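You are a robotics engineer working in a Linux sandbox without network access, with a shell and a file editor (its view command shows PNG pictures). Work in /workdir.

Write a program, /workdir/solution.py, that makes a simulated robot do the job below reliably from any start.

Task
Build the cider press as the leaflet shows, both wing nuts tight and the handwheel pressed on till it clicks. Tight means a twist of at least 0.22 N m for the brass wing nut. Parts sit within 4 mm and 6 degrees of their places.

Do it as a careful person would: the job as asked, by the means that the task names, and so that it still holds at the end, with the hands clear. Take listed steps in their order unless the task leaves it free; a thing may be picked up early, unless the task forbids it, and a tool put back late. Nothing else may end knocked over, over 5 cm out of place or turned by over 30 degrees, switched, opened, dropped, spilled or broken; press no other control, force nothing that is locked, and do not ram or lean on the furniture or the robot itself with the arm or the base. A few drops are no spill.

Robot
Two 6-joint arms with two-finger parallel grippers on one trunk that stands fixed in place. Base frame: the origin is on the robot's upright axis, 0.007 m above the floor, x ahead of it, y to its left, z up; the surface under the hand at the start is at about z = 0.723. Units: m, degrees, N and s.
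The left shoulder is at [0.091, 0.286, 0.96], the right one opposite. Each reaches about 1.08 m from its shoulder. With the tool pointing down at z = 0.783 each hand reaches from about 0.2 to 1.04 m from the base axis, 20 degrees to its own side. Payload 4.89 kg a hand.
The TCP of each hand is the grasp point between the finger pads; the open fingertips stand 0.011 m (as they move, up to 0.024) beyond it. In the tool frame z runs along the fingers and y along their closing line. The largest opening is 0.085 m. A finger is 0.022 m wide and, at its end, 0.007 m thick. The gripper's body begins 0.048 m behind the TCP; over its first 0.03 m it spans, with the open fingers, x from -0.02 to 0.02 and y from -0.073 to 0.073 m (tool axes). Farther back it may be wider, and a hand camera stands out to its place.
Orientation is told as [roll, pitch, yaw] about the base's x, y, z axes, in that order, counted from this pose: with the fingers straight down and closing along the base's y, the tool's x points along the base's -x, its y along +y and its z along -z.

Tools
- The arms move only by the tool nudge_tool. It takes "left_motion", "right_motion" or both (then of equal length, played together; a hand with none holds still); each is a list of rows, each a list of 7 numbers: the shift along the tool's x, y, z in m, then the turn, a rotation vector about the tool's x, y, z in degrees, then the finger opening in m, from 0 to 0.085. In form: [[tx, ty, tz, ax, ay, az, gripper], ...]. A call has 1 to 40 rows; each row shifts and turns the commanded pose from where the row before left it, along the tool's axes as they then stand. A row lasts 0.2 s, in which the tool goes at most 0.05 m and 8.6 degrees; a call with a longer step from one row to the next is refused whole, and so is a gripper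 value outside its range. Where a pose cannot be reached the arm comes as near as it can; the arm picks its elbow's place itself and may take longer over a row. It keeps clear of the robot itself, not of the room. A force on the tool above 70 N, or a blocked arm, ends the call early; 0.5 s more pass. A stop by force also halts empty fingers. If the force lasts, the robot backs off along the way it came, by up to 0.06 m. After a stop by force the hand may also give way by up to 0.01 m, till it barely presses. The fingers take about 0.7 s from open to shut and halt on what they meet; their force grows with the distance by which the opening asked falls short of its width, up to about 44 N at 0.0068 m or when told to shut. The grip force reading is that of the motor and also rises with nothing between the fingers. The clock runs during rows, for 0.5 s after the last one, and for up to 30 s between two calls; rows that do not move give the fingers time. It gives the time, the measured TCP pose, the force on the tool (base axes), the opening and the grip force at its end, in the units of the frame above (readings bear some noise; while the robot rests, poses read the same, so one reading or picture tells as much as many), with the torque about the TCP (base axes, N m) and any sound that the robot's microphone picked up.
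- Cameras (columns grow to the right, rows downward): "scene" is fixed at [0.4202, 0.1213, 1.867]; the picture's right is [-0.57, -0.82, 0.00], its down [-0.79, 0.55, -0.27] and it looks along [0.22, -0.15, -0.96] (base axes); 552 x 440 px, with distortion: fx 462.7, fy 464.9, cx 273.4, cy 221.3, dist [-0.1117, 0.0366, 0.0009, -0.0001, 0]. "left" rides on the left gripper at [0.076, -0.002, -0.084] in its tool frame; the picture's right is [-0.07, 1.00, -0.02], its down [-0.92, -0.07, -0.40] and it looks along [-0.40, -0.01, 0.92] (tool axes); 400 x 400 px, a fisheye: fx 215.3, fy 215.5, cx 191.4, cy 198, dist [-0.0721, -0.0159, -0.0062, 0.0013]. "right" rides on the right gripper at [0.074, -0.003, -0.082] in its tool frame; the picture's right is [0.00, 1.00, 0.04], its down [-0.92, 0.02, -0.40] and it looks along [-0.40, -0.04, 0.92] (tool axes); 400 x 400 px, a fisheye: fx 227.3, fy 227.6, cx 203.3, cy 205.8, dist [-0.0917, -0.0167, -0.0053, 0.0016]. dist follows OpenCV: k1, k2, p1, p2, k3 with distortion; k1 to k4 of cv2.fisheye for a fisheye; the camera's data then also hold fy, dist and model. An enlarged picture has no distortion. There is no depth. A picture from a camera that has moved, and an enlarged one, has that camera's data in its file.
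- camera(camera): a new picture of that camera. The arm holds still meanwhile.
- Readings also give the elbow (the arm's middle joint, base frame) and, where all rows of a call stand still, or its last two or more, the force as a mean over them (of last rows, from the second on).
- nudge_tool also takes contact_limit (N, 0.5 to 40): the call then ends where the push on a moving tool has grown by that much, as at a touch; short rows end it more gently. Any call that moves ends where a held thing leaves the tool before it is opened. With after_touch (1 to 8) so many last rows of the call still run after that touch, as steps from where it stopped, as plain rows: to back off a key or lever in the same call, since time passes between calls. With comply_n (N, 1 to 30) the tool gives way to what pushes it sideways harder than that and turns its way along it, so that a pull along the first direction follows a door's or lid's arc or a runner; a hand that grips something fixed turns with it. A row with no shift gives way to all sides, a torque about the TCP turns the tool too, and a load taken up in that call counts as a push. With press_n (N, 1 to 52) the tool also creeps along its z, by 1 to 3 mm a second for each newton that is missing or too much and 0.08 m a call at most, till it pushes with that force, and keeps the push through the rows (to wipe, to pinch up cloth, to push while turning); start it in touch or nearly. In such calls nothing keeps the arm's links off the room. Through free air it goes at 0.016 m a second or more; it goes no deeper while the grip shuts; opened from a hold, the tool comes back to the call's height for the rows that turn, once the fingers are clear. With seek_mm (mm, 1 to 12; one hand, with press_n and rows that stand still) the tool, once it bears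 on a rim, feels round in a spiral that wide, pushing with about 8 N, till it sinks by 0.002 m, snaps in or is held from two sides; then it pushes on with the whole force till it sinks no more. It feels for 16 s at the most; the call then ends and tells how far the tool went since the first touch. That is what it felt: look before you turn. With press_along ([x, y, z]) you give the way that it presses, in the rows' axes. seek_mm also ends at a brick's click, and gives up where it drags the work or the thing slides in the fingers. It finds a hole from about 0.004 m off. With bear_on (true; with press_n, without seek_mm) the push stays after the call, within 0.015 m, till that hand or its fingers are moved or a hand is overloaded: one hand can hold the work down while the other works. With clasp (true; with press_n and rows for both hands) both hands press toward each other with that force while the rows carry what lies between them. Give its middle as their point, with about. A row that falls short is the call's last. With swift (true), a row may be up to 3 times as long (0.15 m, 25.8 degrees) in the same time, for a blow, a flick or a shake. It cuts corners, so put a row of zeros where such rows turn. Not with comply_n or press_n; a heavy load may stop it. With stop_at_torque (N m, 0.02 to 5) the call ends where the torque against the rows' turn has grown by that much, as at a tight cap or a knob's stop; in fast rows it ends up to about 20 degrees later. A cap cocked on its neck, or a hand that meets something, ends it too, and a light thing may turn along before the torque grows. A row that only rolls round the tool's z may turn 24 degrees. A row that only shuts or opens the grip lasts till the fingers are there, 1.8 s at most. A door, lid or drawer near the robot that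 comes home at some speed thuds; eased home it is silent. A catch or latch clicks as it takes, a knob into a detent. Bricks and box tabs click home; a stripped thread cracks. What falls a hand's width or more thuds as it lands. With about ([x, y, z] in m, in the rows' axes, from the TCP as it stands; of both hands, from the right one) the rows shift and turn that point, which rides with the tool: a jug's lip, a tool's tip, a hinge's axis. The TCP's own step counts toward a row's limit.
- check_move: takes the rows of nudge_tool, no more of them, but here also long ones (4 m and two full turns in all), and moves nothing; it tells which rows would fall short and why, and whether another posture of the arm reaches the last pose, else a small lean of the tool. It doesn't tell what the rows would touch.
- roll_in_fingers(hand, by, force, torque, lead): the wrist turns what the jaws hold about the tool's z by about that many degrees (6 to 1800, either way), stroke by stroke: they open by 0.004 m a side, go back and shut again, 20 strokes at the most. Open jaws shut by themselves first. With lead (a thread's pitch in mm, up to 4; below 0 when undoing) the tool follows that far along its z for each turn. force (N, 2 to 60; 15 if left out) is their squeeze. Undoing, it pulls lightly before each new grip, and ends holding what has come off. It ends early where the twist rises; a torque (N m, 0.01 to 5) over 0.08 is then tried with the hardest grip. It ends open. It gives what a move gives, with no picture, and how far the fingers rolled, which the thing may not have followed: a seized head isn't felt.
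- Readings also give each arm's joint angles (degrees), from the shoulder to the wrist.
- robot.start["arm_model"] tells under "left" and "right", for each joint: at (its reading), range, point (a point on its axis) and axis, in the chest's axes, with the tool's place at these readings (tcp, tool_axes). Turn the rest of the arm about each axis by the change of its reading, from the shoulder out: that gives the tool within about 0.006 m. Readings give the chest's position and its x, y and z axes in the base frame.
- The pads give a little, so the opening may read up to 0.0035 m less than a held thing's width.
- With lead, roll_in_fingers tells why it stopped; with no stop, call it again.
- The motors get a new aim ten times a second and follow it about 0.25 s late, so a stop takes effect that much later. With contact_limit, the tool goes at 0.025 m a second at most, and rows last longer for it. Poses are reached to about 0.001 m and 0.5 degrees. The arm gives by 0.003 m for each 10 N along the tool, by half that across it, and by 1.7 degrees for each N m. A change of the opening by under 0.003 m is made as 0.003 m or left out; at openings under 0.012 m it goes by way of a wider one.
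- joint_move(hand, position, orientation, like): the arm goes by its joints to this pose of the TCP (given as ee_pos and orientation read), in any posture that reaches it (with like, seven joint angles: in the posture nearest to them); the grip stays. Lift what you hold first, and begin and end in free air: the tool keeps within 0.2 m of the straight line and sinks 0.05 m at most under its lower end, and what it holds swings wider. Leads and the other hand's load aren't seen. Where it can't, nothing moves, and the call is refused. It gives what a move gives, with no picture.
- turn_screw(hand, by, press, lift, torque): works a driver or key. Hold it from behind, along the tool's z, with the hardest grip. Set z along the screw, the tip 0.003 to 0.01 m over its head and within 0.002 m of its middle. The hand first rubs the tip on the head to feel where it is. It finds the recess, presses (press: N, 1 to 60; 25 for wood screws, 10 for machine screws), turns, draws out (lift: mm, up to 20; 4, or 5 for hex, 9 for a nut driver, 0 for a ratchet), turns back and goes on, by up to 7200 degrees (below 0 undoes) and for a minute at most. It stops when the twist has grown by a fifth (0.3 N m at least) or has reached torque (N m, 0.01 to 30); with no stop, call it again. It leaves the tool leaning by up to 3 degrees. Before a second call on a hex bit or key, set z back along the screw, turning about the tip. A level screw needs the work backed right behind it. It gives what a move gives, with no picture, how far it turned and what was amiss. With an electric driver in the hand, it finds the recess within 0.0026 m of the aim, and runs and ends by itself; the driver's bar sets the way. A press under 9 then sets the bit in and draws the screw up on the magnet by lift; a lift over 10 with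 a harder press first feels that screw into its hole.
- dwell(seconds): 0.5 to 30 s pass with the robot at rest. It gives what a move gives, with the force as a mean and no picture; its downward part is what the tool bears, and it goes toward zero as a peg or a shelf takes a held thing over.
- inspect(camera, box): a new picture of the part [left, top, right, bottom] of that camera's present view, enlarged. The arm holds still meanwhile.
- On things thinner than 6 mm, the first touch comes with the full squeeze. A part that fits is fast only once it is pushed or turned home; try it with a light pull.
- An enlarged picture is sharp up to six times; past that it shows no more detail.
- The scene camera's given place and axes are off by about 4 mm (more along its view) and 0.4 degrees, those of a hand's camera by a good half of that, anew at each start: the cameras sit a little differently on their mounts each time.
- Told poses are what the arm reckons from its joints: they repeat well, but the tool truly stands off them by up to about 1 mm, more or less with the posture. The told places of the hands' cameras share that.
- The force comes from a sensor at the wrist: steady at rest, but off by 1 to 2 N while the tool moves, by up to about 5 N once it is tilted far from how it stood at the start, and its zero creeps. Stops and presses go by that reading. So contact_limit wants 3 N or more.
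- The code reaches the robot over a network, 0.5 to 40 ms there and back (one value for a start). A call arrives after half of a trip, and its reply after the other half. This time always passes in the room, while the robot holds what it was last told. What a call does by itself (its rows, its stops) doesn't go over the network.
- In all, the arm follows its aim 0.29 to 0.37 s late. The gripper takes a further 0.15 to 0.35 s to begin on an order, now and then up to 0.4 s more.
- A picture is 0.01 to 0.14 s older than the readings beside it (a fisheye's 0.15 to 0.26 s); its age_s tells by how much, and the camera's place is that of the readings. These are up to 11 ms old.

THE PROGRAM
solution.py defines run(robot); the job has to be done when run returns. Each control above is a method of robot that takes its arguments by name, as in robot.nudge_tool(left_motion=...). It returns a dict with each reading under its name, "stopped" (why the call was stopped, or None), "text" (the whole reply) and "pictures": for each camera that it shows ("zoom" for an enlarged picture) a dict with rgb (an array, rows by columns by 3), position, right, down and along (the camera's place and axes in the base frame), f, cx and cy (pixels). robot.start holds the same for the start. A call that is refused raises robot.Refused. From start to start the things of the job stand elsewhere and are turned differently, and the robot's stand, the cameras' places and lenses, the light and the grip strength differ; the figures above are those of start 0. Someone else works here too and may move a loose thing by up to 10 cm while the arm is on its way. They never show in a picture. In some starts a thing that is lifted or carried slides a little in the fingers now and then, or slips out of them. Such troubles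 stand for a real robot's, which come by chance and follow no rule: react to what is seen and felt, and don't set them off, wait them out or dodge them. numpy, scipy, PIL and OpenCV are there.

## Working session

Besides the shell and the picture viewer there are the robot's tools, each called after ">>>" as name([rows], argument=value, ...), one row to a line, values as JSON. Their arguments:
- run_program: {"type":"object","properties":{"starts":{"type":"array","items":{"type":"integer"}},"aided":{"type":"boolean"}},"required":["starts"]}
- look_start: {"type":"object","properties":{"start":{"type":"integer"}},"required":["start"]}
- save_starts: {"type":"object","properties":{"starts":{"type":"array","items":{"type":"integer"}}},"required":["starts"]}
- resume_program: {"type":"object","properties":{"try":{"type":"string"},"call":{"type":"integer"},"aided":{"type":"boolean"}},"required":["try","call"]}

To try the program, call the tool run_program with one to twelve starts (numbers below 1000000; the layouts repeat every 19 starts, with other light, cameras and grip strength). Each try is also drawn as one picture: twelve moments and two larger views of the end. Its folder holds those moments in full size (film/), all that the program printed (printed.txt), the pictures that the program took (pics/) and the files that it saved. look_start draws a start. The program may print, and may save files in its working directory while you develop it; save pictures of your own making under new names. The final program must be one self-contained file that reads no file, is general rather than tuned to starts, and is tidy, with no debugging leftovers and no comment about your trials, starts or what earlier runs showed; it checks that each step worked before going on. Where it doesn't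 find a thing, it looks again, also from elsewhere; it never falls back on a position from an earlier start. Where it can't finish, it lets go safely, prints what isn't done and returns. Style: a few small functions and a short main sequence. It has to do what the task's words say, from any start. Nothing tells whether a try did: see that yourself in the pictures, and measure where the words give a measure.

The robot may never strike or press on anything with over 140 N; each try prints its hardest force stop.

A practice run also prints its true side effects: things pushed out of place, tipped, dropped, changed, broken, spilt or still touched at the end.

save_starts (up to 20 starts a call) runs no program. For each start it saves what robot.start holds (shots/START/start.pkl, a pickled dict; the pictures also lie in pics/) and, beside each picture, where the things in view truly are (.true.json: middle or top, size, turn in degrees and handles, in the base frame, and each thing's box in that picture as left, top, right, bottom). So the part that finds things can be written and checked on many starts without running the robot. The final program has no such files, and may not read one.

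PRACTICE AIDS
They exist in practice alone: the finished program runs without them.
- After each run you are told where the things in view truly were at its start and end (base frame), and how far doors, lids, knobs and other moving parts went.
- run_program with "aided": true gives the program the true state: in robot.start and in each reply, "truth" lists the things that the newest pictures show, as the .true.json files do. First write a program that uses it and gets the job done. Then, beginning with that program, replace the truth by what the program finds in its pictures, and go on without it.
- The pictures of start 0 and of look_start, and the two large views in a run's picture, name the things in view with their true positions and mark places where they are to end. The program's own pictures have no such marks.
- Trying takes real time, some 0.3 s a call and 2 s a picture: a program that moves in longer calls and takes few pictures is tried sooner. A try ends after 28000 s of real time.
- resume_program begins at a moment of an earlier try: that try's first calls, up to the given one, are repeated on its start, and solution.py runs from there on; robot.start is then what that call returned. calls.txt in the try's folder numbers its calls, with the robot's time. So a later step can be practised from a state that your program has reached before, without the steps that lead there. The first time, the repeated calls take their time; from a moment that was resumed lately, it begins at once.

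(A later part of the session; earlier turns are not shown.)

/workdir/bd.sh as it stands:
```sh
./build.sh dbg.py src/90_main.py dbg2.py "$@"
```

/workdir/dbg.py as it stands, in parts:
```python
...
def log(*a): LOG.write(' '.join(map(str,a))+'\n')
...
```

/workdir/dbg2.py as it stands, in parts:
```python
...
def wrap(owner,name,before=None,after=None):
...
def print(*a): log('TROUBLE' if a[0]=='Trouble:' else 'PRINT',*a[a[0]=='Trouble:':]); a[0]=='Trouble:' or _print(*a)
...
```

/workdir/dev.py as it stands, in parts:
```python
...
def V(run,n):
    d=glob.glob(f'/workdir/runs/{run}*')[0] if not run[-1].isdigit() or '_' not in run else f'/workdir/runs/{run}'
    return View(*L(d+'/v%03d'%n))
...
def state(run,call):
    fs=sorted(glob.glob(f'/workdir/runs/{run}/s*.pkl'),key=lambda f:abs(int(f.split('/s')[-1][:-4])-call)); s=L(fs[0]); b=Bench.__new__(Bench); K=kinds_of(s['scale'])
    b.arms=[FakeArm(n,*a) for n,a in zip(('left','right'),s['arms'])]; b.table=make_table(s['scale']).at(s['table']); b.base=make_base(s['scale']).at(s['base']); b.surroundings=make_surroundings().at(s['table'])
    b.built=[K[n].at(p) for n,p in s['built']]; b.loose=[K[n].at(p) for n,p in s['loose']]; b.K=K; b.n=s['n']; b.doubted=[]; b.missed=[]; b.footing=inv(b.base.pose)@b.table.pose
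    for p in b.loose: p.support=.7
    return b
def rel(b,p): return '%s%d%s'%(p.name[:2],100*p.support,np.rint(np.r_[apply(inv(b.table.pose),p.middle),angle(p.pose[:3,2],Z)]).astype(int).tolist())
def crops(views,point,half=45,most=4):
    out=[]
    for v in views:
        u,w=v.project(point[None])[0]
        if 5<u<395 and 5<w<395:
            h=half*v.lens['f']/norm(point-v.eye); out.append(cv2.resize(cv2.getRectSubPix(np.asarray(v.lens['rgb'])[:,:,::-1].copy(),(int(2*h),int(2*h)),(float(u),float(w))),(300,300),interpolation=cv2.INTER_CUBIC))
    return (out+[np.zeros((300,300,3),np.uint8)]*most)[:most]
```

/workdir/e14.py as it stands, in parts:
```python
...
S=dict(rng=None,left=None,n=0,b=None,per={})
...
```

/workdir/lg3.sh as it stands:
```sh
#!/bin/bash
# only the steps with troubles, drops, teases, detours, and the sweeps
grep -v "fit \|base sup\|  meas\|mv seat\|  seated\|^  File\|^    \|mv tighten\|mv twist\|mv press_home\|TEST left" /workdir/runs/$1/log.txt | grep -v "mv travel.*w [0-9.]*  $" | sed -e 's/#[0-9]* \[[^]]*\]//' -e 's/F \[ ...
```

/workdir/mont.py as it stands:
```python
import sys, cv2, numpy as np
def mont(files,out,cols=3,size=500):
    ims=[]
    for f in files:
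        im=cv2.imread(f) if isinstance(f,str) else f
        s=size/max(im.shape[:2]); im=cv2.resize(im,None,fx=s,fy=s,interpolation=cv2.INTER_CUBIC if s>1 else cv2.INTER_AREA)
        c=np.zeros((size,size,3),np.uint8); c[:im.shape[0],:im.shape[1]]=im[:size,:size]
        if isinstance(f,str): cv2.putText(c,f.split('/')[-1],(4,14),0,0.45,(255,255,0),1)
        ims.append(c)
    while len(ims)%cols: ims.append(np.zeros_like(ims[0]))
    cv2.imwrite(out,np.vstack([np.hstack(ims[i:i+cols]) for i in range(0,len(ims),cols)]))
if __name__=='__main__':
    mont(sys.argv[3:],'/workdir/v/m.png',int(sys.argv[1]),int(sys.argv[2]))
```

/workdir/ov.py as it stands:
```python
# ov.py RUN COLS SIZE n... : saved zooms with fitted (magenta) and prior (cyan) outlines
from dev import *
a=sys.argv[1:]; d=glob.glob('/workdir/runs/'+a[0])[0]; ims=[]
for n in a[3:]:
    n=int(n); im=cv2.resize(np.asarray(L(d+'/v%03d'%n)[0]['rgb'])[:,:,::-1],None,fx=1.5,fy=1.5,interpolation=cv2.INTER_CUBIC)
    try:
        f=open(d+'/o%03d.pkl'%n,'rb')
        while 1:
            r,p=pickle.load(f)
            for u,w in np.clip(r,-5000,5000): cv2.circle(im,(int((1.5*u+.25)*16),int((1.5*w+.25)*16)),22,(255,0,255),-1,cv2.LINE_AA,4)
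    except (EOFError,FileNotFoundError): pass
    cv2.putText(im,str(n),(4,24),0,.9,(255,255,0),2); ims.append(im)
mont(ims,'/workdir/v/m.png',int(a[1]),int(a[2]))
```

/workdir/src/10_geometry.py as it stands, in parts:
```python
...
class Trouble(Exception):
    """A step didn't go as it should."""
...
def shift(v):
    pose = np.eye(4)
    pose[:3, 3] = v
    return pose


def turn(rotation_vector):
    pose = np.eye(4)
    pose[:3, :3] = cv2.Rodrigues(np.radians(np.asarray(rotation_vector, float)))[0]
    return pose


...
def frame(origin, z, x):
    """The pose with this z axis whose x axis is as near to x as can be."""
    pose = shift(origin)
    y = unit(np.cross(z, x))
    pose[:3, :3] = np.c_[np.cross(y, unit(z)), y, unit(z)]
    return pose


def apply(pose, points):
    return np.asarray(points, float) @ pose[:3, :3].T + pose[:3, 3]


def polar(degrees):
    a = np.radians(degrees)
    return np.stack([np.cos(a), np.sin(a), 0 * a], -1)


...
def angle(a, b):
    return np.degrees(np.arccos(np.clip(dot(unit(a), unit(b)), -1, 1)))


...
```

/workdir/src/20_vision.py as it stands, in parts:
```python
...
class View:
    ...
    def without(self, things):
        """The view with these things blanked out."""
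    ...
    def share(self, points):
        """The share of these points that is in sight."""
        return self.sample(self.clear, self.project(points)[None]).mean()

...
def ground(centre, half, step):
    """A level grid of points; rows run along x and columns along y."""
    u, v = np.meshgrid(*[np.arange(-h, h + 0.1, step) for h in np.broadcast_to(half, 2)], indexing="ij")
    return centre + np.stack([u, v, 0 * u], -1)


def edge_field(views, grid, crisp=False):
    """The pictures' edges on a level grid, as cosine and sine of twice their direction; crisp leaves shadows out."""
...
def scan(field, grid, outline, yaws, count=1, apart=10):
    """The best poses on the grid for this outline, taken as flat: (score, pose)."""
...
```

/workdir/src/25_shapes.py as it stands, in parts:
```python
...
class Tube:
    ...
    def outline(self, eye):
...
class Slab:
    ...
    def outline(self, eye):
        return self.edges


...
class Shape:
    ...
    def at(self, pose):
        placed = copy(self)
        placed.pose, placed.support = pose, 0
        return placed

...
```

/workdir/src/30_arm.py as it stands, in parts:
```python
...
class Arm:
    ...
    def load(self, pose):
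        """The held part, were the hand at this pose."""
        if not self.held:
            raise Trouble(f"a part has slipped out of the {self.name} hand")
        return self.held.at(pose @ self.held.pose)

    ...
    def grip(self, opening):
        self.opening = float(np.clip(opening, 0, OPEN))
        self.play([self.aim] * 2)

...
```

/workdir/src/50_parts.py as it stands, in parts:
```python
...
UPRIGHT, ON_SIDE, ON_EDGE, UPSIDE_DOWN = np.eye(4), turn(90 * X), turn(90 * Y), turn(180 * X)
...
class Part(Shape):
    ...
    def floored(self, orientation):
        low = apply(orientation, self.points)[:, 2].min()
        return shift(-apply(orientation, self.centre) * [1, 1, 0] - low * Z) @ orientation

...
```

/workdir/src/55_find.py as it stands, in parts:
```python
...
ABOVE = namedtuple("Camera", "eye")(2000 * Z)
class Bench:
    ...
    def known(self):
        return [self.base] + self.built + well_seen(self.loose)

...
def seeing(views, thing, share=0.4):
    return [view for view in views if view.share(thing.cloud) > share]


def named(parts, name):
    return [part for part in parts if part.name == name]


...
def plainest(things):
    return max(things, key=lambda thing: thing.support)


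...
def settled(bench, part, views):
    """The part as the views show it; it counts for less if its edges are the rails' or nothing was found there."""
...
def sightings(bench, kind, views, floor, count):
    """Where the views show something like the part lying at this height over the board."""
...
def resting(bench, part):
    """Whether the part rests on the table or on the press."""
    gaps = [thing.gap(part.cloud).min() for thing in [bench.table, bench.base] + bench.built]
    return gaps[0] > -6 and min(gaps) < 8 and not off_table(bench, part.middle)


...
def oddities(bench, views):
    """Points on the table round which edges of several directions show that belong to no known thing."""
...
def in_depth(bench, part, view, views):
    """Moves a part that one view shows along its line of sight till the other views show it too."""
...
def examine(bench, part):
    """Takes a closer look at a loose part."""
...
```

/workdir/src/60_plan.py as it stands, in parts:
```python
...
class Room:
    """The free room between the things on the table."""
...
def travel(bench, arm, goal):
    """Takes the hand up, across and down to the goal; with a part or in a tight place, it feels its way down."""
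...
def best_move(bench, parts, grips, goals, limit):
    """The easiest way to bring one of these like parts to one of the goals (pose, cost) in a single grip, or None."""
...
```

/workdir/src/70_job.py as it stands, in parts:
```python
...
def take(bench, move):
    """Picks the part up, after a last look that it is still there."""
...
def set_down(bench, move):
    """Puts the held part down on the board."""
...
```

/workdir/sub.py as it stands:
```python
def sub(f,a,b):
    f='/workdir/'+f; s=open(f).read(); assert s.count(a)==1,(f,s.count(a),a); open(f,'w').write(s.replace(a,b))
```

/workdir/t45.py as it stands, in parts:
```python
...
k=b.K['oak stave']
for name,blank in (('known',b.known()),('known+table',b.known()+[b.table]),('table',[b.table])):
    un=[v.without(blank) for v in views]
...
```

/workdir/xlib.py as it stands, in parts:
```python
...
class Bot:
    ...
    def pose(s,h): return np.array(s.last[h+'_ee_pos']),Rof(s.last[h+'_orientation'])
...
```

```bash
cd /workdir && ./lg3.sh 033_start126 300 | cut -c1-300 | sed -e 's/ wi[0-9]*\[[^]]*\]//g' | tail -42
```

```text
SWEEP 23 19 of 19 oa56[-86, -333, 53, 0] oa59[9, -258, 50, 0]|
STEP 2 oak stave call 130| exam 57 sup 0.79 tilt 2| plan right c8 w10/22 tilt 2/0 from [ 8 -255 -1 0 2 -89] FINAL| take r dz 0.0 w 9.7 |DROP oak stave [ 60 -257 96]| leave_edge r dz -0.4 w 0.0 EST left the tool |
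SWEEP 60 17 of 17 oa55[-86, -333, 52, 0] ha61[58, -197, 11, 2] oa61[-158, -417, 39, 8]|
STEP 5 oak stave call 255| exam 101 sup 0.86 tilt 0| plan right c7 w10/22 tilt 0/0 from [ -8 -202 -0 -0 -0 92] FINAL| take r dz 0.3 w 9.7 |DROP oak stave [ 60 -202 97]| leave_edge r dz -0.8 w 0.0 EST left the tool |
SWEEP 114 13 of 14 oa63[113, -230, 3, 92] oa57[-86, -333, 52, 0]|
STEP 7 oak stave call 381| exam 148 sup 0.90 tilt 0| plan right c8 w10/22 tilt 0/0 from [ -67 -242 -1 0 -0 -89] FINAL| take r dz -0.1 w 9.7 |DROP oak stave [ 59 -243 96]| leave_edge r dz -0.3 w 0.0 EST left the tool |
SWEEP 161 11 of 12 oa49[-19, 236, 49, 9] oa66[95, -263, 3, 90] oa55[-86, -333, 52, 0]|
STEP 8 oak stave call 487| exam 192 sup 0.76 tilt 0| plan left c8 w10/22 tilt 0/0 from [-67 276 -1 0 0 -90] FINAL| take l dz 0.0 w 10.0 |DROP oak stave [-44 275 97]| leave_edge l dz -0.1 w 0.0 EST left the tool |
SWEEP 205 11 of 11 ha41[294, -113, 2, 10] oa69[96, -263, 3, 91] oa71[112, -230, 4, 92] oa60[-86, -333, 52, 0]|
STEP 11 oak stave call 630|TROUBLE the oak stave isn't where it was|
SWEEP 258 8 of 8 ha42[288, -115, 1, 11] oa48[-158, -419, 42, 8] oa65[112, -230, 3, 90] oa67[95, -263, 3, 90]|
STEP 11 oak stave call 702| exam 280 sup 0.74 tilt 90| plan right c27 w22/34 tilt 1/0 from [ 63 -247 4 -78 54 -56] [ 15 -163 5 -76 58 -58]| take r dz 0.0 w 21.6 | set_down r dz 3.9 w 21.6 touch |
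STEP 11 oak stave call 716| exam 283 sup 0.62 tilt 91| plan right c27 w22/34 tilt 1/0 from [ 114 -137 4 74 -59 -58] [-33 172 5 85 -35 -35]| take r dz 24.5 w 34.3 touch |TROUBLE MISS|
SWEEP 296 8 of 8 oa45[53, -164, 11, 90] ha56[58, -199, 15, 35] oa47[-158, -419, 43, 8] oa71[95, -263, 3, 89]|
STEP 11 oak stave call 792| exam 318 sup 0.78 tilt 90| plan right c34 w22/34 tilt 30/60 from [ 146 -253 4 74 -61 -61] [ -60 -375 0 0 0 -75]| take r dz -0.0 w 21.6 | set_down r dz 6.5 w 21.6 touch |
STEP 11 oak stave call 806| exam 321 sup 0.89 tilt 0| plan right c8 w10/22 tilt 0/0 from [ -60 -375 -1 0 0 -74] FINAL| take r dz -0.0 w 9.7 |DROP in basket|
SWEEP 334 8 of 8 ha56[58, -199, 15, 35] oa48[-157, -420, 44, 8] oa73[4, 13, 56, 62]|
STEP 11 oak stave call 887| exam 356 sup 0.86 tilt 61| plan none 1| opening left c9 [15 55] [-60 375]| take l dz 0.0 w 10.0 | set_down l dz 3.4 w 10.0 touch |
STEP 10 oak stave call 902| exam 359 sup 0.82 tilt 62| plan left c116 w22/34 tilt 4/60 from [-41 10 30 45 51 80] [ 65 240 0 0 0 75]| take l dz -0.0 w 21.9 | travel l dz 127.0 w 0.0 the held thing left the tool|TROUBLE the left hand was stopped in row 4 (left hand): the held thing left the tool|
SWEEP 372 9 of 9 ha55[58, -199, 15, 35] oa47[-157, -420, 45, 7] oa65[49, 173, 3, 90]|
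STEP 11 oak stave call 1008|TROUBLE the oak stave isn't where it was|
SWEEP 415 8 of 8 ha55[58, -199, 15, 35] oa46[-157, -420, 45, 7] oa48[-158, -379, 39, 7] oa72[49, 173, 3, 90]|
STEP 11 oak stave call 1080| exam 437 sup 0.84 tilt 90| plan left c38 w22/34 tilt 45/45 from [ 48 121 4 -0 126 126] [-60 375 0 0 0 105]| take l dz 0.1 w 21.6 | set_down l dz 4.8 w 21.6 touch |
STEP 12 oak stave call 1118|TROUBLE the oak stave isn't where it was|
SWEEP 461 7 of 7 ha54[58, -199, 15, 35] oa41[-158, -378, 41, 6] oa46[-158, -419, 45, 8]|
STEP 12 oak stave call 1190|TROUBLE the oak stave isn't where it was|
SWEEP 495 7 of 7 ha56[58, -199, 15, 35] oa48[-157, -420, 45, 8] oa49[-69, -241, 56, 6]|
STEP 12 oak stave call 1262|TROUBLE the oak stave isn't where it was|
SWEEP 529 7 of 7 ha55[58, -199, 14, 35] oa40[-73, -241, 59, 10] oa48[-157, -420, 44, 8]|
STEP 12 oak stave call 1334|TROUBLE the oak stave isn't where it was|
SWEEP 563 7 of 7 oa39[-158, -379, 40, 7] ha55[58, -199, 15, 35] oa47[-157, -420, 46, 7]|
STEP 12 oak stave call 1406|TROUBLE the oak stave isn't where it was|
SWEEP 597 7 of 7 oa38[-158, -379, 39, 7] ha56[59, -199, 15, 35] oa49[-157, -420, 45, 7]|
STEP 12 oak stave call 1478|TROUBLE the oak stave isn't where it was|
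SWEEP 631 7 of 7 ha51[59, -199, 15, 35] oa47[-63, 237, 47, 12] oa48[-157, -420, 46, 7]|
STEP 12 oak stave call 1550|TROUBLE the oak stave isn't where it was|
SWEEP 665 7 of 7 ha55[58, -199, 15, 35] oa50[-23, 230, 49, 4] oa57[-158, -390, 38, 7]|
STEP 12 oak stave call 1621|TROUBLE the oak stave isn't where it was|
SWEEP 699 7 of 7 ha55[58, -199, 15, 35] oa45[-158, -389, 35, 7] oa51[-42, -12, 72, 14]|
STEP 13 oak stave call 1724|TROUBLE the oak stave isn't where it was|
SWEEP 744 6 of 6 ha55[58, -198, 14, 35] oa75[52, -165, 18, 90]|Traceback (most recent call last):|RuntimeError: stuck||END|
```

```bash
cd /workdir && export OMP_NUM_THREADS=1 && cat > t48.py <<'E'
from dev import *
import dev,time
run='033_start126'
b=state(run,1270); views=[V(run,n) for n in range(519,549)]
for p in named(b.loose,'oak stave'): p.support=.4
k=b.K['oak stave']
P=np.array([795,-196,752.]); print(apply(inv(b.table.pose),[[789,-204,759],[802,-188,745]]))
vs=[v for v in views if v.share(P[None]+30*polar(np.arange(0,360,60)))>.6]
print([views.index(v)+519 for v in vs])
mont(crops(vs,P,85,4),'v/m.png',4,270)
print([apply(inv(b.table.pose),p).round() for p in oddities(b,views)])
for name,blank,floor in (('known',b.known(),0),('known+table',b.known()+[b.table],0),('table',[b.table],0),('table',[b.table],20)):
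    un=[v.without(blank) for v in views]
    s=[p for p in sightings(b,k,un,floor,10)]
    print(name,len(s),[(i,rel(b,p),rel(b,settled(b,p,views))) for i,p in enumerate(s) if norm((p.middle-P)[:2])<40])
E
python3 t48.py
```

```text
[[  52.67 -165.71   18.81]
 [  64.57 -148.87    4.81]]
[531, 532, 533, 534, 539, 541, 542]
[array([ 113., -135.,    6.]), array([ 105., -170.,    6.]), array([  89., -116.,    6.]), array([   3., -153.,    6.])]
known 30 []
known+table 30 [(10, 'oa0[68, -144, 5, 90]', 'oa27[67, -145, 4, 92]'), (12, 'oa0[53, -165, 5, 90]', 'oa67[52, -165, 18, 90]'), (19, 'oa0[62, -137, 5, 90]', 'oa18[62, -139, 4, 89]'), (21, 'oa0[54, -159, 11, 90]', 'oa26[54, -160, 14, 96]'), (25, 'oa0[63, -153, 11, 90]', 'oa18[61, -151, 6, 90]')]
table 30 [(10, 'oa0[55, -163, 5, 90]', 'oa67[52, -165, 18, 90]'), (11, 'oa0[68, -144, 5, 90]', 'oa27[67, -145, 4, 92]'), (12, 'oa0[45, -159, 5, 90]', 'oa22[48, -163, 12, 94]'), (20, 'oa0[52, -163, 11, 90]', 'oa38[52, -167, 15, 92]'), (22, 'oa0[51, -172, 11, 90]', 'oa27[51, -171, 9, 90]')]
table 30 [(10, 'oa0[50, -165, 25, 90]', 'oa65[52, -165, 18, 90]'), (11, 'oa0[59, -167, 25, 90]', 'oa66[52, -165, 18, 90]'), (13, 'oa0[41, -162, 25, 90]', 'oa27[42, -163, 18, 91]'), (14, 'oa0[43, -186, 25, 90]', 'oa24[43, -187, 19, 95]'), (25, 'oa0[49, -169, 31, 90]', 'oa38[50, -171, 30, 96]')]
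```

View /workdir/v/m.png

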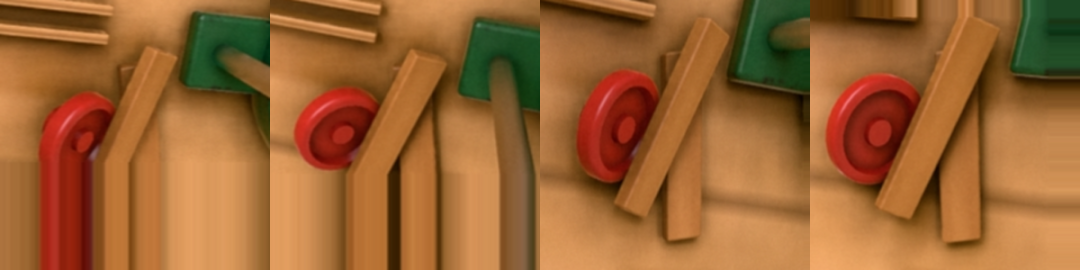

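```bash
cd /workdir && python3 - <<'E'
from sub import sub
f='src/55_find.py'
sub(f,'''    """Whether the part rests on the table or on the press."""''','''    """Whether the part rests on the table or on the press; one that is plain to see may lie on another part."""''')
sub(f,'''min(gaps) < 8 and''','''min(gaps) < (35 if part.support > 0.58 else 8) and''')
E
cat e13.py; grep -n "^STEP 1[123]" runs/033_start125/log.txt runs/033_start127/log.txt runs/033_start126/log.txt | head -24; sed -n 725,731p runs/033_start127/calls.txt | cut -c1-120
```

```text
def run(robot):
    b=Bench(robot); l,r=b.arms
    for a in b.arms: a.move(a.home)
    z=unit(np.array([1,-0.1,-1.])); p=l.posed(np.array([640,-380,960]),z,-26)
    print(l.move(shift([650,0,1100])@DOWN, l.posed(np.array([700,-250,1000]),z,-26), p), l.at[:3,3].round())
    print(l.move(shift([-40,10,170])@p, l.home), l.at[:3,3].round())
    print(l.move(l.home), l.at[:3,3].round())
    l.swing_home(); print(l.at.round(2)[:3].tolist(), l.reply['left_joint angles'])
    l.go(shift([650,200,1100])@DOWN); print('ok')
runs/033_start125/log.txt:173:STEP 11 oak stave call 658 real 1827
runs/033_start125/log.txt:184:STEP 11 oak stave call 736 real 2214
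runs/033_start125/log.txt:273:STEP 11 oak stave call 908 real 3059
runs/033_start125/log.txt:285:STEP 12 oak stave call 932 real 3125
runs/033_start125/log.txt:297:STEP 13 oak stave call 957 real 3195
runs/033_start125/log.txt:306:STEP 13 oak stave call 1010 real 3321
runs/033_start125/log.txt:316:STEP 13 oak stave call 1087 real 3576
runs/033_start127/log.txt:153:STEP 11 oak stave call 565 real 1635
runs/033_start127/log.txt:160:STEP 11 oak stave call 580 real 1771
runs/033_start127/log.txt:172:STEP 11 oak stave call 664 real 2186
runs/033_start127/log.txt:184:STEP 12 oak stave call 690 real 2263
runs/033_start127/log.txt:191:STEP 12 oak stave call 704 real 2312
runs/033_start127/log.txt:203:STEP 13 oak stave call 728 real 2378
runs/033_start127/log.txt:209:STEP 13 oak stave call 795 real 2718
runs/033_start127/log.txt:215:STEP 13 oak stave call 862 real 2978
runs/033_start127/log.txt:221:STEP 13 oak stave call 929 real 3282
runs/033_start127/log.txt:227:STEP 13 oak stave call 1000 real 3568
runs/033_start127/log.txt:233:STEP 13 oak stave call 1067 real 3829
runs/033_start127/log.txt:239:STEP 13 oak stave call 1134 real 4112
runs/033_start127/log.txt:245:STEP 13 oak stave call 1201 real 4372
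runs/033_start127/log.txt:251:STEP 13 oak stave call 1268 real 4658
runs/033_start127/log.txt:257:STEP 13 oak stave call 1335 real 4956
runs/033_start127/log.txt:263:STEP 13 oak stave call 1402 real 5253
runs/033_start127/log.txt:269:STEP 13 oak stave call 1469 real 5532
725 1888.2 s inspect
726 1888.2 s inspect
727 1888.5 s inspect
728 1888.5 s inspect
729 1892.8 s nudge_tool
730 1896.5 s nudge_tool
731 1896.5 s inspect
```

```bash
cd /workdir && cat > e16.py <<'E'
# with e14: a stave laid flat between/beside the rails, the last one let go inside the basket
RATE={'oak stave':0,'wing nut':0.3,'black foot hoop':0,'drain plate':0,'steel top hoop':0,'screw beam':0,'handwheel':.6}; MOST=4
def _le(r,bench,arm):
    k=len(bench.built)
    if k in (13,) and not S['per'].get(k):
        S['per'][k]=1; p=apply(bench.base.pose,S['rng'].uniform(22,32)*polar(S['rng'].uniform(0,360))+S['rng'].uniform(100,112)*Z)
        travel(bench,arm,shift(p-arm.load(arm.aim).middle)@arm.aim); arm.grip(30); arm.held=None; log('DROP in basket'); raise Trouble('TEST left')
wrap(G,'leave_edge',after=_le)
_fp=fit_part
def fit_part(bench,step,count):
    S['f']=S.get('f',0)+1
    if S['f']>34: raise RuntimeError('stuck')
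    if len(bench.built)==12 and not S.get('laid'):
        S['laid']=1; p=examine(bench,plainest(named(bench.loose,'oak stave'))); room=Room(bench,p); s=bench.base.scale
        x=(-36.7,15.5)[int(S['rng'].random()<.3)]
        poses=[bench.table.pose@shift([x*s,y*s,0])@p.floored(ON_SIDE) for y in (-280,-230,230,280)]
        poses=[(shift(9*Z)@q,0) for q in poses if room.tree.query(p.at(q).cloud)[0].min()>25]
        m=poses and best_move(bench,[p],p.grips,poses,200)
        if m:
            take(bench,m); bench.loose.remove(p); set_down(bench,m); bench.loose.pop(); log('DROP laid',x); raise Trouble('TEST left')
    return _fp(bench,step,count)
E
./bd.sh e14.py e16.py
```

```text
(no output)
```

>>> run_program(starts=[129,130,131,132], aided=true)

```text
start 129: the program ran to its end; ended at 2912 s after 1082 calls; force stops 0; side effects: none; picture: runs/034_start129/film.png
truly, at the start (base frame, m): drain plate middle [0.841, 0.34, 0.76], turned 21.0 degrees; black foot hoop middle [0.815, 0.546, 0.764], turned 150.0 degrees; steel top hoop middle [0.887, -0.259, 0.755], turned -138.0 degrees; screw beam middle [0.903, 0.129, 0.792], turned -85.0 degrees; oak stave middle [0.664, 0.328, 0.798], turned 92.0 degrees; oak stave middle [0.662, 0.387, 0.798], turned -88.0 degrees; oak stave middle [0.66, 0.463, 0.798], turned 91.0 degrees; oak stave middle [0.74, 0.328, 0.798], turned 87.0 degrees; oak stave middle [0.697, 0.392, 0.798], turned 106.0 degrees; oak stave middle [0.703, 0.468, 0.798], turned 77.0 degrees; oak stave middle [0.658, -0.071, 0.798], turned 95.0 degrees; oak stave middle [0.652, -0.135, 0.798], turned 104.0 degrees; oak stave middle [0.68, -0.203, 0.798], turned 97.0 degrees; oak stave middle [0.734, -0.07, 0.798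], turned 92.0 degrees; oak stave middle [0.736, -0.129, 0.798], turned 92.0 degrees; oak stave middle [0.737, -0.187, 0.798], turned 92.0 degrees
truly, at the end (base frame, m): drain plate middle [0.738, 0.129, 0.779], turned 10.0 degrees; black foot hoop middle [0.737, 0.129, 0.782], turned 90.0 degrees; steel top hoop middle [0.738, 0.129, 0.863], turned -111.0 degrees; screw beam middle [0.738, 0.129, 0.922], turned -88.0 degrees; oak stave middle [0.683, 0.143, 0.817], turned 77.0 degrees; oak stave middle [0.7, 0.089, 0.817], turned -43.0 degrees; oak stave middle [0.684, 0.114, 0.817], turned -74.0 degrees; oak stave middle [0.777, 0.171, 0.817], turned -43.0 degrees; oak stave middle [0.696, 0.169, 0.817], turned -133.0 degrees; oak stave middle [0.722, 0.184, 0.817], turned 17.0 degrees; oak stave middle [0.754, 0.076, 0.817], turned -163.0 degrees; oak stave middle [0.725, 0.075, 0.817], turned 167.0 degrees; oak stave middle [0.779, 0.091, 0.817], turned 47.0 degrees; oak stave middle [0.751, 0.185, 0.817], turned -13.0 degrees; oak stave middle [0.792, 0.146, 0.817], turned -73.0 degrees; oak stave middle [0.793, 0.117, 0.817], turned 77.0 degrees
The press is built.

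start 130: the program ran to its end; ended at 3311 s after 1255 calls; force stops 0; side effects: none; picture: runs/034_start130/film.png
truly, at the start (base frame, m): drain plate middle [0.885, 0.411, 0.76], turned -72.0 degrees; black foot hoop middle [0.918, 0.611, 0.763], turned -40.0 degrees; steel top hoop middle [0.988, -0.159, 0.755], turned -70.0 degrees; screw beam middle [0.978, 0.231, 0.791], turned -93.0 degrees; oak stave middle [0.727, 0.386, 0.796], turned -74.0 degrees; oak stave middle [0.718, 0.464, 0.796], turned 87.0 degrees; oak stave middle [0.731, 0.521, 0.796], turned 95.0 degrees; oak stave middle [0.778, 0.431, 0.796], turned 94.0 degrees; oak stave middle [0.808, 0.466, 0.796], turned -83.0 degrees; oak stave middle [0.767, 0.537, 0.796], turned 100.0 degrees; oak stave middle [0.751, 0.038, 0.796], turned 108.0 degrees; oak stave middle [0.759, -0.042, 0.796], turned -71.0 degrees; oak stave middle [0.78, -0.078, 0.796], turned 95.0 degrees; oak stave middle [0.808, 0.019, 0.796], turned 97.0 degrees; oak stave middle [0.807, -0.016, 0.796], turned 108.0 degrees; oak stave middle [0.811, -0.086, 0.796], turned 101.0 degrees
truly, at the end (base frame, m): drain plate middle [0.82, 0.227, 0.778], turned -84.0 degrees; black foot hoop middle [0.82, 0.227, 0.781], turned -78.0 degrees; steel top hoop middle [0.82, 0.228, 0.857], turned -36.0 degrees; screw beam middle [0.82, 0.227, 0.914], turned -85.0 degrees; oak stave middle [0.838, 0.177, 0.814], turned 20.0 degrees; oak stave middle [0.77, 0.21, 0.814], turned -70.0 degrees; oak stave middle [0.767, 0.237, 0.814], turned 80.0 degrees; oak stave middle [0.873, 0.218, 0.814], turned 80.0 degrees; oak stave middle [0.854, 0.268, 0.814], turned -40.0 degrees; oak stave middle [0.802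, 0.278, 0.814], turned 20.0 degrees; oak stave middle [0.861, 0.193, 0.814], turned 50.0 degrees; oak stave middle [0.779, 0.262, 0.814], turned 50.0 degrees; oak stave middle [0.785, 0.186, 0.814], turned 141.0 degrees; oak stave middle [0.87, 0.246, 0.814], turned -70.0 degrees; oak stave middle [0.829, 0.28, 0.814], turned 170.0 degrees; oak stave middle [0.811, 0.174, 0.814], turned 170.0 degrees
The press is built.

start 131: the program ran to its end; ended at 2711 s after 1028 calls; force stops 0; side effects: none; picture: runs/034_start131/film.png
truly, at the start (base frame, m): drain plate middle [0.867, 0.377, 0.75], turned -170.0 degrees; black foot hoop middle [0.849, 0.568, 0.75], turned -23.0 degrees; steel top hoop middle [0.848, -0.287, 0.745], turned 24.0 degrees; screw beam middle [0.899, 0.142, 0.781], turned -71.0 degrees; oak stave middle [0.667, 0.324, 0.786], turned 95.0 degrees; oak stave middle [0.694, 0.392, 0.786], turned 89.0 degrees; oak stave middle [0.679, 0.44, 0.786], turned -91.0 degrees; oak stave middle [0.77, 0.304, 0.786], turned 81.0 degrees; oak stave middle [0.732, 0.395, 0.786], turned 107.0 degrees; oak stave middle [0.752, 0.432, 0.786], turned 89.0 degrees; oak stave middle [0.669, -0.058, 0.786], turned 96.0 degrees; oak stave middle [0.685, -0.109, 0.786], turned 91.0 degrees; oak stave middle [0.684, -0.179, 0.786], turned 89.0 degrees; oak stave middle [0.716, -0.055, 0.786], turned 104.0 degrees; oak stave middle [0.742, -0.123, 0.786], turned 89.0 degrees; oak stave middle [0.741, -0.18, 0.786], turned 90.0 degrees
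truly, at the end (base frame, m): drain plate middle [0.756, 0.127, 0.768], turned 174.0 degrees; black foot hoop middle [0.755, 0.126, 0.771], turned -80.0 degrees; steel top hoop middle [0.756, 0.126, 0.849], turned 38.0 degrees; screw beam middle [0.756, 0.127, 0.906], turned -90.0 degrees; oak stave middle [0.703, 0.113, 0.804], turned 104.0 degrees; oak stave middle [0.718, 0.166, 0.804], turned 45.0 degrees; oak stave middle [0.716, 0.089, 0.804], turned -46.0 degrees; oak stave middle [0.795, 0.165, 0.804], turned -46.0 degrees; oak stave middle [0.771, 0.179, 0.804], turned 164.0 degrees; oak stave middle [0.809, 0.14, 0.804], turned 104.0 degrees; oak stave middle [0.703, 0.141, 0.804], turned 74.0 degrees; oak stave middle [0.77, 0.073, 0.804], turned -166.0 degrees; oak stave middle [0.741, 0.074, 0.804], turned 165.0 degrees; oak stave middle [0.742, 0.18, 0.804], turned -166.0 degrees; oak stave middle [0.809, 0.112, 0.804], turned 74.0 degrees; oak stave middle [0.794, 0.087, 0.804], turned 44.0 degrees
The press is built.

start 132: the program ran to its end; ended at 4386 s after 1686 calls; force stops 0; side effects: none; picture: runs/034_start132/film.png
truly, at the start (base frame, m): drain plate middle [0.904, 0.253, 0.756], turned 126.0 degrees; black foot hoop middle [0.993, 0.402, 0.756], turned -131.0 degrees; steel top hoop middle [0.913, -0.418, 0.751], turned -13.0 degrees; screw beam middle [0.986, -0.016, 0.788], turned -59.0 degrees; oak stave middle [0.74, 0.172, 0.794], turned 83.0 degrees; oak stave middle [0.77, 0.23, 0.794], turned -94.0 degrees; oak stave middle [0.789, 0.274, 0.794], turned 90.0 degrees; oak stave middle [0.807, 0.155, 0.794], turned 93.0 degrees; oak stave middle [0.844, 0.223, 0.794], turned 87.0 degrees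; oak stave middle [0.83, 0.285, 0.794], turned 87.0 degrees; oak stave middle [0.733, -0.213, 0.794], turned 81.0 degrees; oak stave middle [0.748, -0.278, 0.794], turned 87.0 degrees; oak stave middle [0.745, -0.343, 0.794], turned -93.0 degrees; oak stave middle [0.808, -0.223, 0.794], turned 87.0 degrees; oak stave middle [0.805, -0.28, 0.794], turned 87.0 degrees; oak stave middle [0.803, -0.324, 0.794], turned 87.0 degrees
truly, at the end (base frame, m): drain plate middle [0.807, -0.027, 0.774], turned 104.0 degrees; black foot hoop middle [0.808, -0.028, 0.778], turned -115.0 degrees; steel top hoop middle [0.808, -0.029, 0.857], turned -13.0 degrees; screw beam middle [0.807, -0.028, 0.915], turned -93.0 degrees; oak stave middle [0.796, 0.026, 0.812], turned -168.0 degrees; oak stave middle [0.767, -0.066, 0.812], turned -48.0 degrees; oak stave middle [0.824, 0.025, 0.812], turned 162.0 degrees; oak stave middle [0.791, -0.082, 0.812], turned 162.0 degrees; oak stave middle [0.862, -0.016, 0.812], turned -78.0 degrees; oak stave middle [0.849, 0.009, 0.812], turned -48.0 degrees; oak stave middle [0.771, 0.013, 0.812], turned 42.0 degrees; oak stave middle [0.755, -0.012, 0.812], turned 73.0 degrees; oak stave middle [0.782, -0.037, 0.814], turned 92.0 degrees; oak stave middle [0.86, -0.045, 0.812], turned -108.0 degrees; oak stave middle [0.845, -0.07, 0.812], turned -138.0 degrees; oak stave middle [0.819, -0.082, 0.812], turned 12.0 degrees
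The press is built.
```

```bash
cd /workdir; ./lg3.sh 034_start132 300 | sed -e 's/ wi[0-9]*\[[^]]*\]//g' | tail -32; grep -h "seated.*oak" runs/034_start132/log.txt | tail -12
```

```text
STEP 13 oak stave call 521| exam 200 sup 0.83 tilt 90| plan left c123 w21/33 tilt 30/60 from [-37 225 3 -90 -2 -1] [-60 375 0 0 0 -75]| take l dz 14.5 w 32.9 touch |TROUBLE MISS|
SWEEP 203+20 6 of 6 oa73[-38, 275, 3, 89]|
STEP 13 oak stave call 572| exam 223 sup 0.83 tilt 90| plan left c97 w21/33 tilt 2/0 from [-37 225 3 -90 -3 -1] [113 227 5 -76 -58 58]| tease [ 0 150 0]| tease l dz 25.5 w 0.0 touch | tease l dz -21.0 w 0.0 |
STEP 13 oak stave call 583|TROUBLE the oak stave isn't where it was|
SWEEP 227+20 6 of 6 oa82[-42, 399, 3, 91]|
STEP 13 oak stave call 628| exam 247 sup 0.86 tilt 90| plan left c25 w21/33 tilt 30/60 from [-38 350 3 -89 -7 -0] [ 65 330 0 0 0 -75]| take l dz -0.4 w 21.1 | set_down l dz 4.7 w 21.1 touch |
STEP 13 oak stave call 642| exam 250 sup 0.81 tilt 0| plan left c9 w10/22 tilt 0/0 from [ 64 330 -2 0 -0 -74] FINAL| take l dz -0.3 w 9.6 |DROP in basket|
SWEEP 253+20 6 of 6|
STEP 13 oak stave call 696|TROUBLE the oak stave isn't where it was|
SWEEP 275+30 6 of 6 oa47[-55, -29, 68, 30]|
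STEP 13 oak stave call 767| exam 307 sup 0.56 tilt 31| plan left c39 w21/33 tilt 65/45 from [-39 -50 23 -1 -32 -64] [-60 375 0 0 0 -75]|TROUBLE the oak stave isn't where it was|
SWEEP 310+30 6 of 6 oa47[-57, -19, 69, 15]|
STEP 13 oak stave call 843| exam 342 sup 0.74 tilt 16| plan right c51 w10/22 tilt 16/0 from [-46 -32 19 -18 -2 100] FINAL| take r dz -0.4 w 10.3 |TROUBLE MISS|
SWEEP 345+20 6 of 6|
STEP 13 oak stave call 896|TROUBLE the oak stave isn't where it was|
SWEEP 367+30 5 of 6|
STEP 13 oak stave call 967|TROUBLE no oak stave is in sight|
SWEEP 399+30 5 of 6|
STEP 13 oak stave call 1034|TROUBLE no oak stave is in sight|
SWEEP 431+30 5 of 6|
STEP 13 oak stave call 1101|TROUBLE no oak stave is in sight|
SWEEP 463+30 6 of 6 oa49[-56, -26, 47, 19]|
STEP 13 oak stave call 1168| exam 495 sup 0.57 tilt 18| plan right c34 w21/28 tilt 61/45 from [-45 -32 1 -19 -12 125] [ -60 -375 0 0 0 75]|TROUBLE the oak stave isn't where it was|
SWEEP 498+30 6 of 6 oa58[-58, -16, 68, 13]|
STEP 13 oak stave call 1240| exam 528 sup 0.74 tilt 7| plan left c47 w10/22 tilt 5/5 from [-59 -22 17 2 -7 -79] [-60 375 0 0 0 75]| take l dz -0.2 w 10.3 | set_down l dz 2.2 w 9.6 touch |
STEP 13 oak stave call 1256| exam 531 sup 0.75 tilt 0| plan left c9 w10/22 tilt 0/0 from [-62 366 -1 -0 -0 75] FINAL| take l dz 0.2 w 9.6 | travel l dz -0.3 w 0.0 the held thing left the tool|TROUBLE the left hand was stopped in row 14 (left hand): the held thing left the tool|
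SWEEP 534+20 6 of 6 oa72[47, 348, 9, 90]|
STEP 13 oak stave call 1309| exam 554 sup 0.82 tilt 90| plan left c25 w10/22 tilt 30/60 from [ 35 300 8 -79 -63 -81] [ 65 240 0 0 0 135]| take l dz -0.0 w 9.6 | set_down l dz 4.1 w 9.6 touch |
STEP 16 wing nut call 1402| exam 582 sup 0.89 tilt 1| plan left c16 w40/52 tilt 1/0 from [-125 392 -12 -1 -1 75] [-60 375 0 0 0 45]| take l dz 0.6 w 40.1 | set_down l dz 4.0 w 40.1 touch |
STEP 16 wing nut call 1416| exam 585 sup 0.84 tilt 1| plan left c10 w4/16 tilt 1/0 from [ -60 376 -1 1 -1 -134] FINAL| take l dz -0.1 w 3.6 |DROP wing nut [ 32 225 209]| travel l dz 0.2 w 0.0 EST left the tool |
SWEEP 588+20 3 of 3|
STEP 17 wing nut call 1553| exam 616 sup 0.90 tilt 90| plan right c26 w40/52 tilt 30/40 from [ -32 -453 -4 -90 -6 7] [ -59 -378 3 -20 -3 15]| take r dz -0.1 w 40.1 | set_down r dz 2.0 w 40.1 touch |
  seated 129 oak s sup 0.33/0.46 [-0.1 -0.2 -0.4  0.6  0.2 -0.1]
  seated 136 oak s sup 0.70/0.36 [ 0.1  0.2 -0.2 -0.1 -0.1  1.2]
  seated 138 oak s sup 0.16/0.46 [ 0.  -0.  -0.3 -0.1  0.5 -0.3]
  seated 145 oak s sup 0.74/0.36 [ 0.3  0.   0.  -0.2  0.1  0.7]
  seated 175 oak s sup 0.73/0.36 [-0.1  0.3  0.1  0.1  0.1 -0.1]
  seated 305 oak s sup 0.23/0.46 [-0.4  0.  -0.3  0.1  0.4  0.4]
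  seated 340 oak s sup 0.31/0.46 [-0.2  0.2 -0.6  0.4  0.3  0.4]
  seated 397 oak s sup 0.22/0.46 [ 0.1  0.5 -0.   0.4  0.1 -0.1]
  seated 429 oak s sup 0.19/0.46 [ 0.2  0.3 -0.   0.2 -0.   0.2]
  seated 461 oak s sup 0.17/0.46 [ 0.1 -0.   0.1 -0.1 -0.   0.2]
  seated 493 oak s sup 0.18/0.46 [-0.3 -0.1  0.1 -0.2  0.1 -0.1]
  seated 562 oak s sup 0.78/0.36 [ 0.2  0.4 -0.2  0.3  0.  -1.1]
```

```bash
cd /workdir && export OMP_NUM_THREADS=1 && python3 ov.py 034_start132 4 270 273 307 342 365 528 562 563 571
```

```text
(no output)
```

View /workdir/v/m.png

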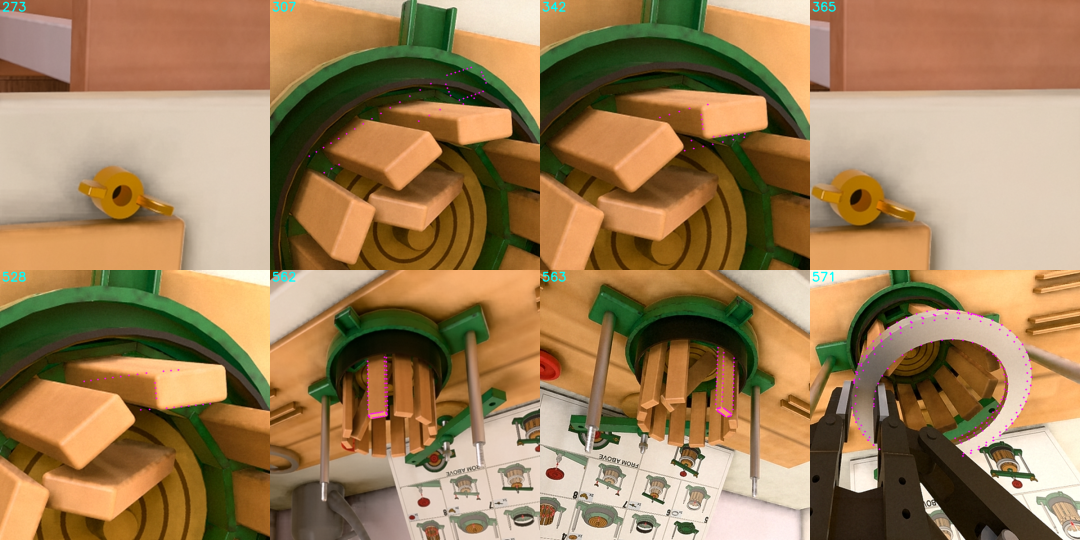

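```bash
cd /workdir && export OMP_NUM_THREADS=1 && cat > t47.py <<'E'
from dev import *
import dev,time
run='034_start132'
b=state(run,967); views=[V(run,n) for n in range(367,397)]
k=b.K['oak stave']; hint=k.at(shift(apply(b.base.pose,55*Z)-k.centre)); T=np.array([782,-37,814.])
print(apply(inv(b.table.pose),[T,b.base.pose[:3,3]]))
size=norm(hint.half); vs=seeing(views,hint); likes=named(b.built,k.name)
lies=[turn(tip*X)@turn(roll*Z)@shift(-hint.centre) for tip,roll in product(range(10,91,10),range(0,180,20))]
outlines=[hint.at(l).outline(ABOVE) for l in lies]
grid=ground(np.zeros(3),1.8*size,size/30)
for view in vs:
    plane=frame(hint.middle,view.eye-hint.middle,X); field=edge_field([view],apply(plane,grid))
    g=[(s,hint.at(plane@p@l)) for o,l in zip(outlines,lies) for s,p in scan(field,grid,o,range(0,360,10),4)]
    g.sort(key=lambda a:-a[0]); g=[(s,p) for s,p in g if min(angle(p.middle-view.eye,l.middle-view.eye) for l in likes)>1.5]
    print(views.index(view)+367,'%.2f'%view.share(hint.middle+grid.reshape(-1,3)),['%.2f'%s+rel(b,p)[3:] for s,p in g[:3]],[(i,'%.2f'%s+rel(b,p)[3:],rel(b,in_depth(b,p,view,vs))) for i,(s,p) in enumerate(g) if angle(p.middle-view.eye,T-view.eye)<1.6][:3])
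mont(crops(vs,hint.middle,75,5),'v/m.png',5,240)
E
python3 t47.py
```

```text
[[-41.47 -11.57  69.37]
 [-15.63  -2.35   0.  ]]
375 0.90 ['0.42[-78, 2, 47, 14]', '0.40[-70, 12, 51, 27]', '0.39[-49, -19, 45, 28]'] [(3, '0.38[-46, -12, 48, 38]', 'oa45[-40, -17, 78, 38]'), (10, '0.36[-35, -12, 49, 35]', 'oa89[-40, -17, 72, 33]'), (20, '0.35[-37, -12, 49, 35]', 'oa88[-40, -17, 72, 33]')]
376 1.00 ['0.45[-41, -29, 48, 32]', '0.44[-78, 14, 28, 13]', '0.44[-61, 14, 35, 32]'] [(16, '0.37[-29, -22, 52, 39]', 'oa88[-40, -17, 72, 33]'), (28, '0.36[-31, -24, 52, 39]', 'oa88[-40, -17, 72, 33]'), (33, '0.36[-31, -17, 51, 48]', 'oa88[-40, -17, 72, 33]')]
391 0.91 ['0.45[-32, -59, 33, 11]', '0.45[56, 39, 75, 27]', '0.44[59, 6, 62, 23]'] [(9, '0.39[-41, -11, 50, 11]', 'oa38[-40, -17, 70, 11]'), (15, '0.38[-41, -14, 49, 31]', 'oa89[-40, -17, 72, 33]')]
392 0.91 ['0.43[-51, -61, 50, 12]', '0.43[-63, 10, 43, 24]', '0.42[-64, 6, 43, 24]'] [(33, '0.34[-35, -14, 51, 24]', 'oa29[-40, -11, 77, 23]'), (49, '0.33[-33, -17, 52, 45]', 'oa31[-40, -14, 84, 41]'), (61, '0.32[-35, -16, 51, 38]', 'oa30[-31, -16, 38, 40]')]
```

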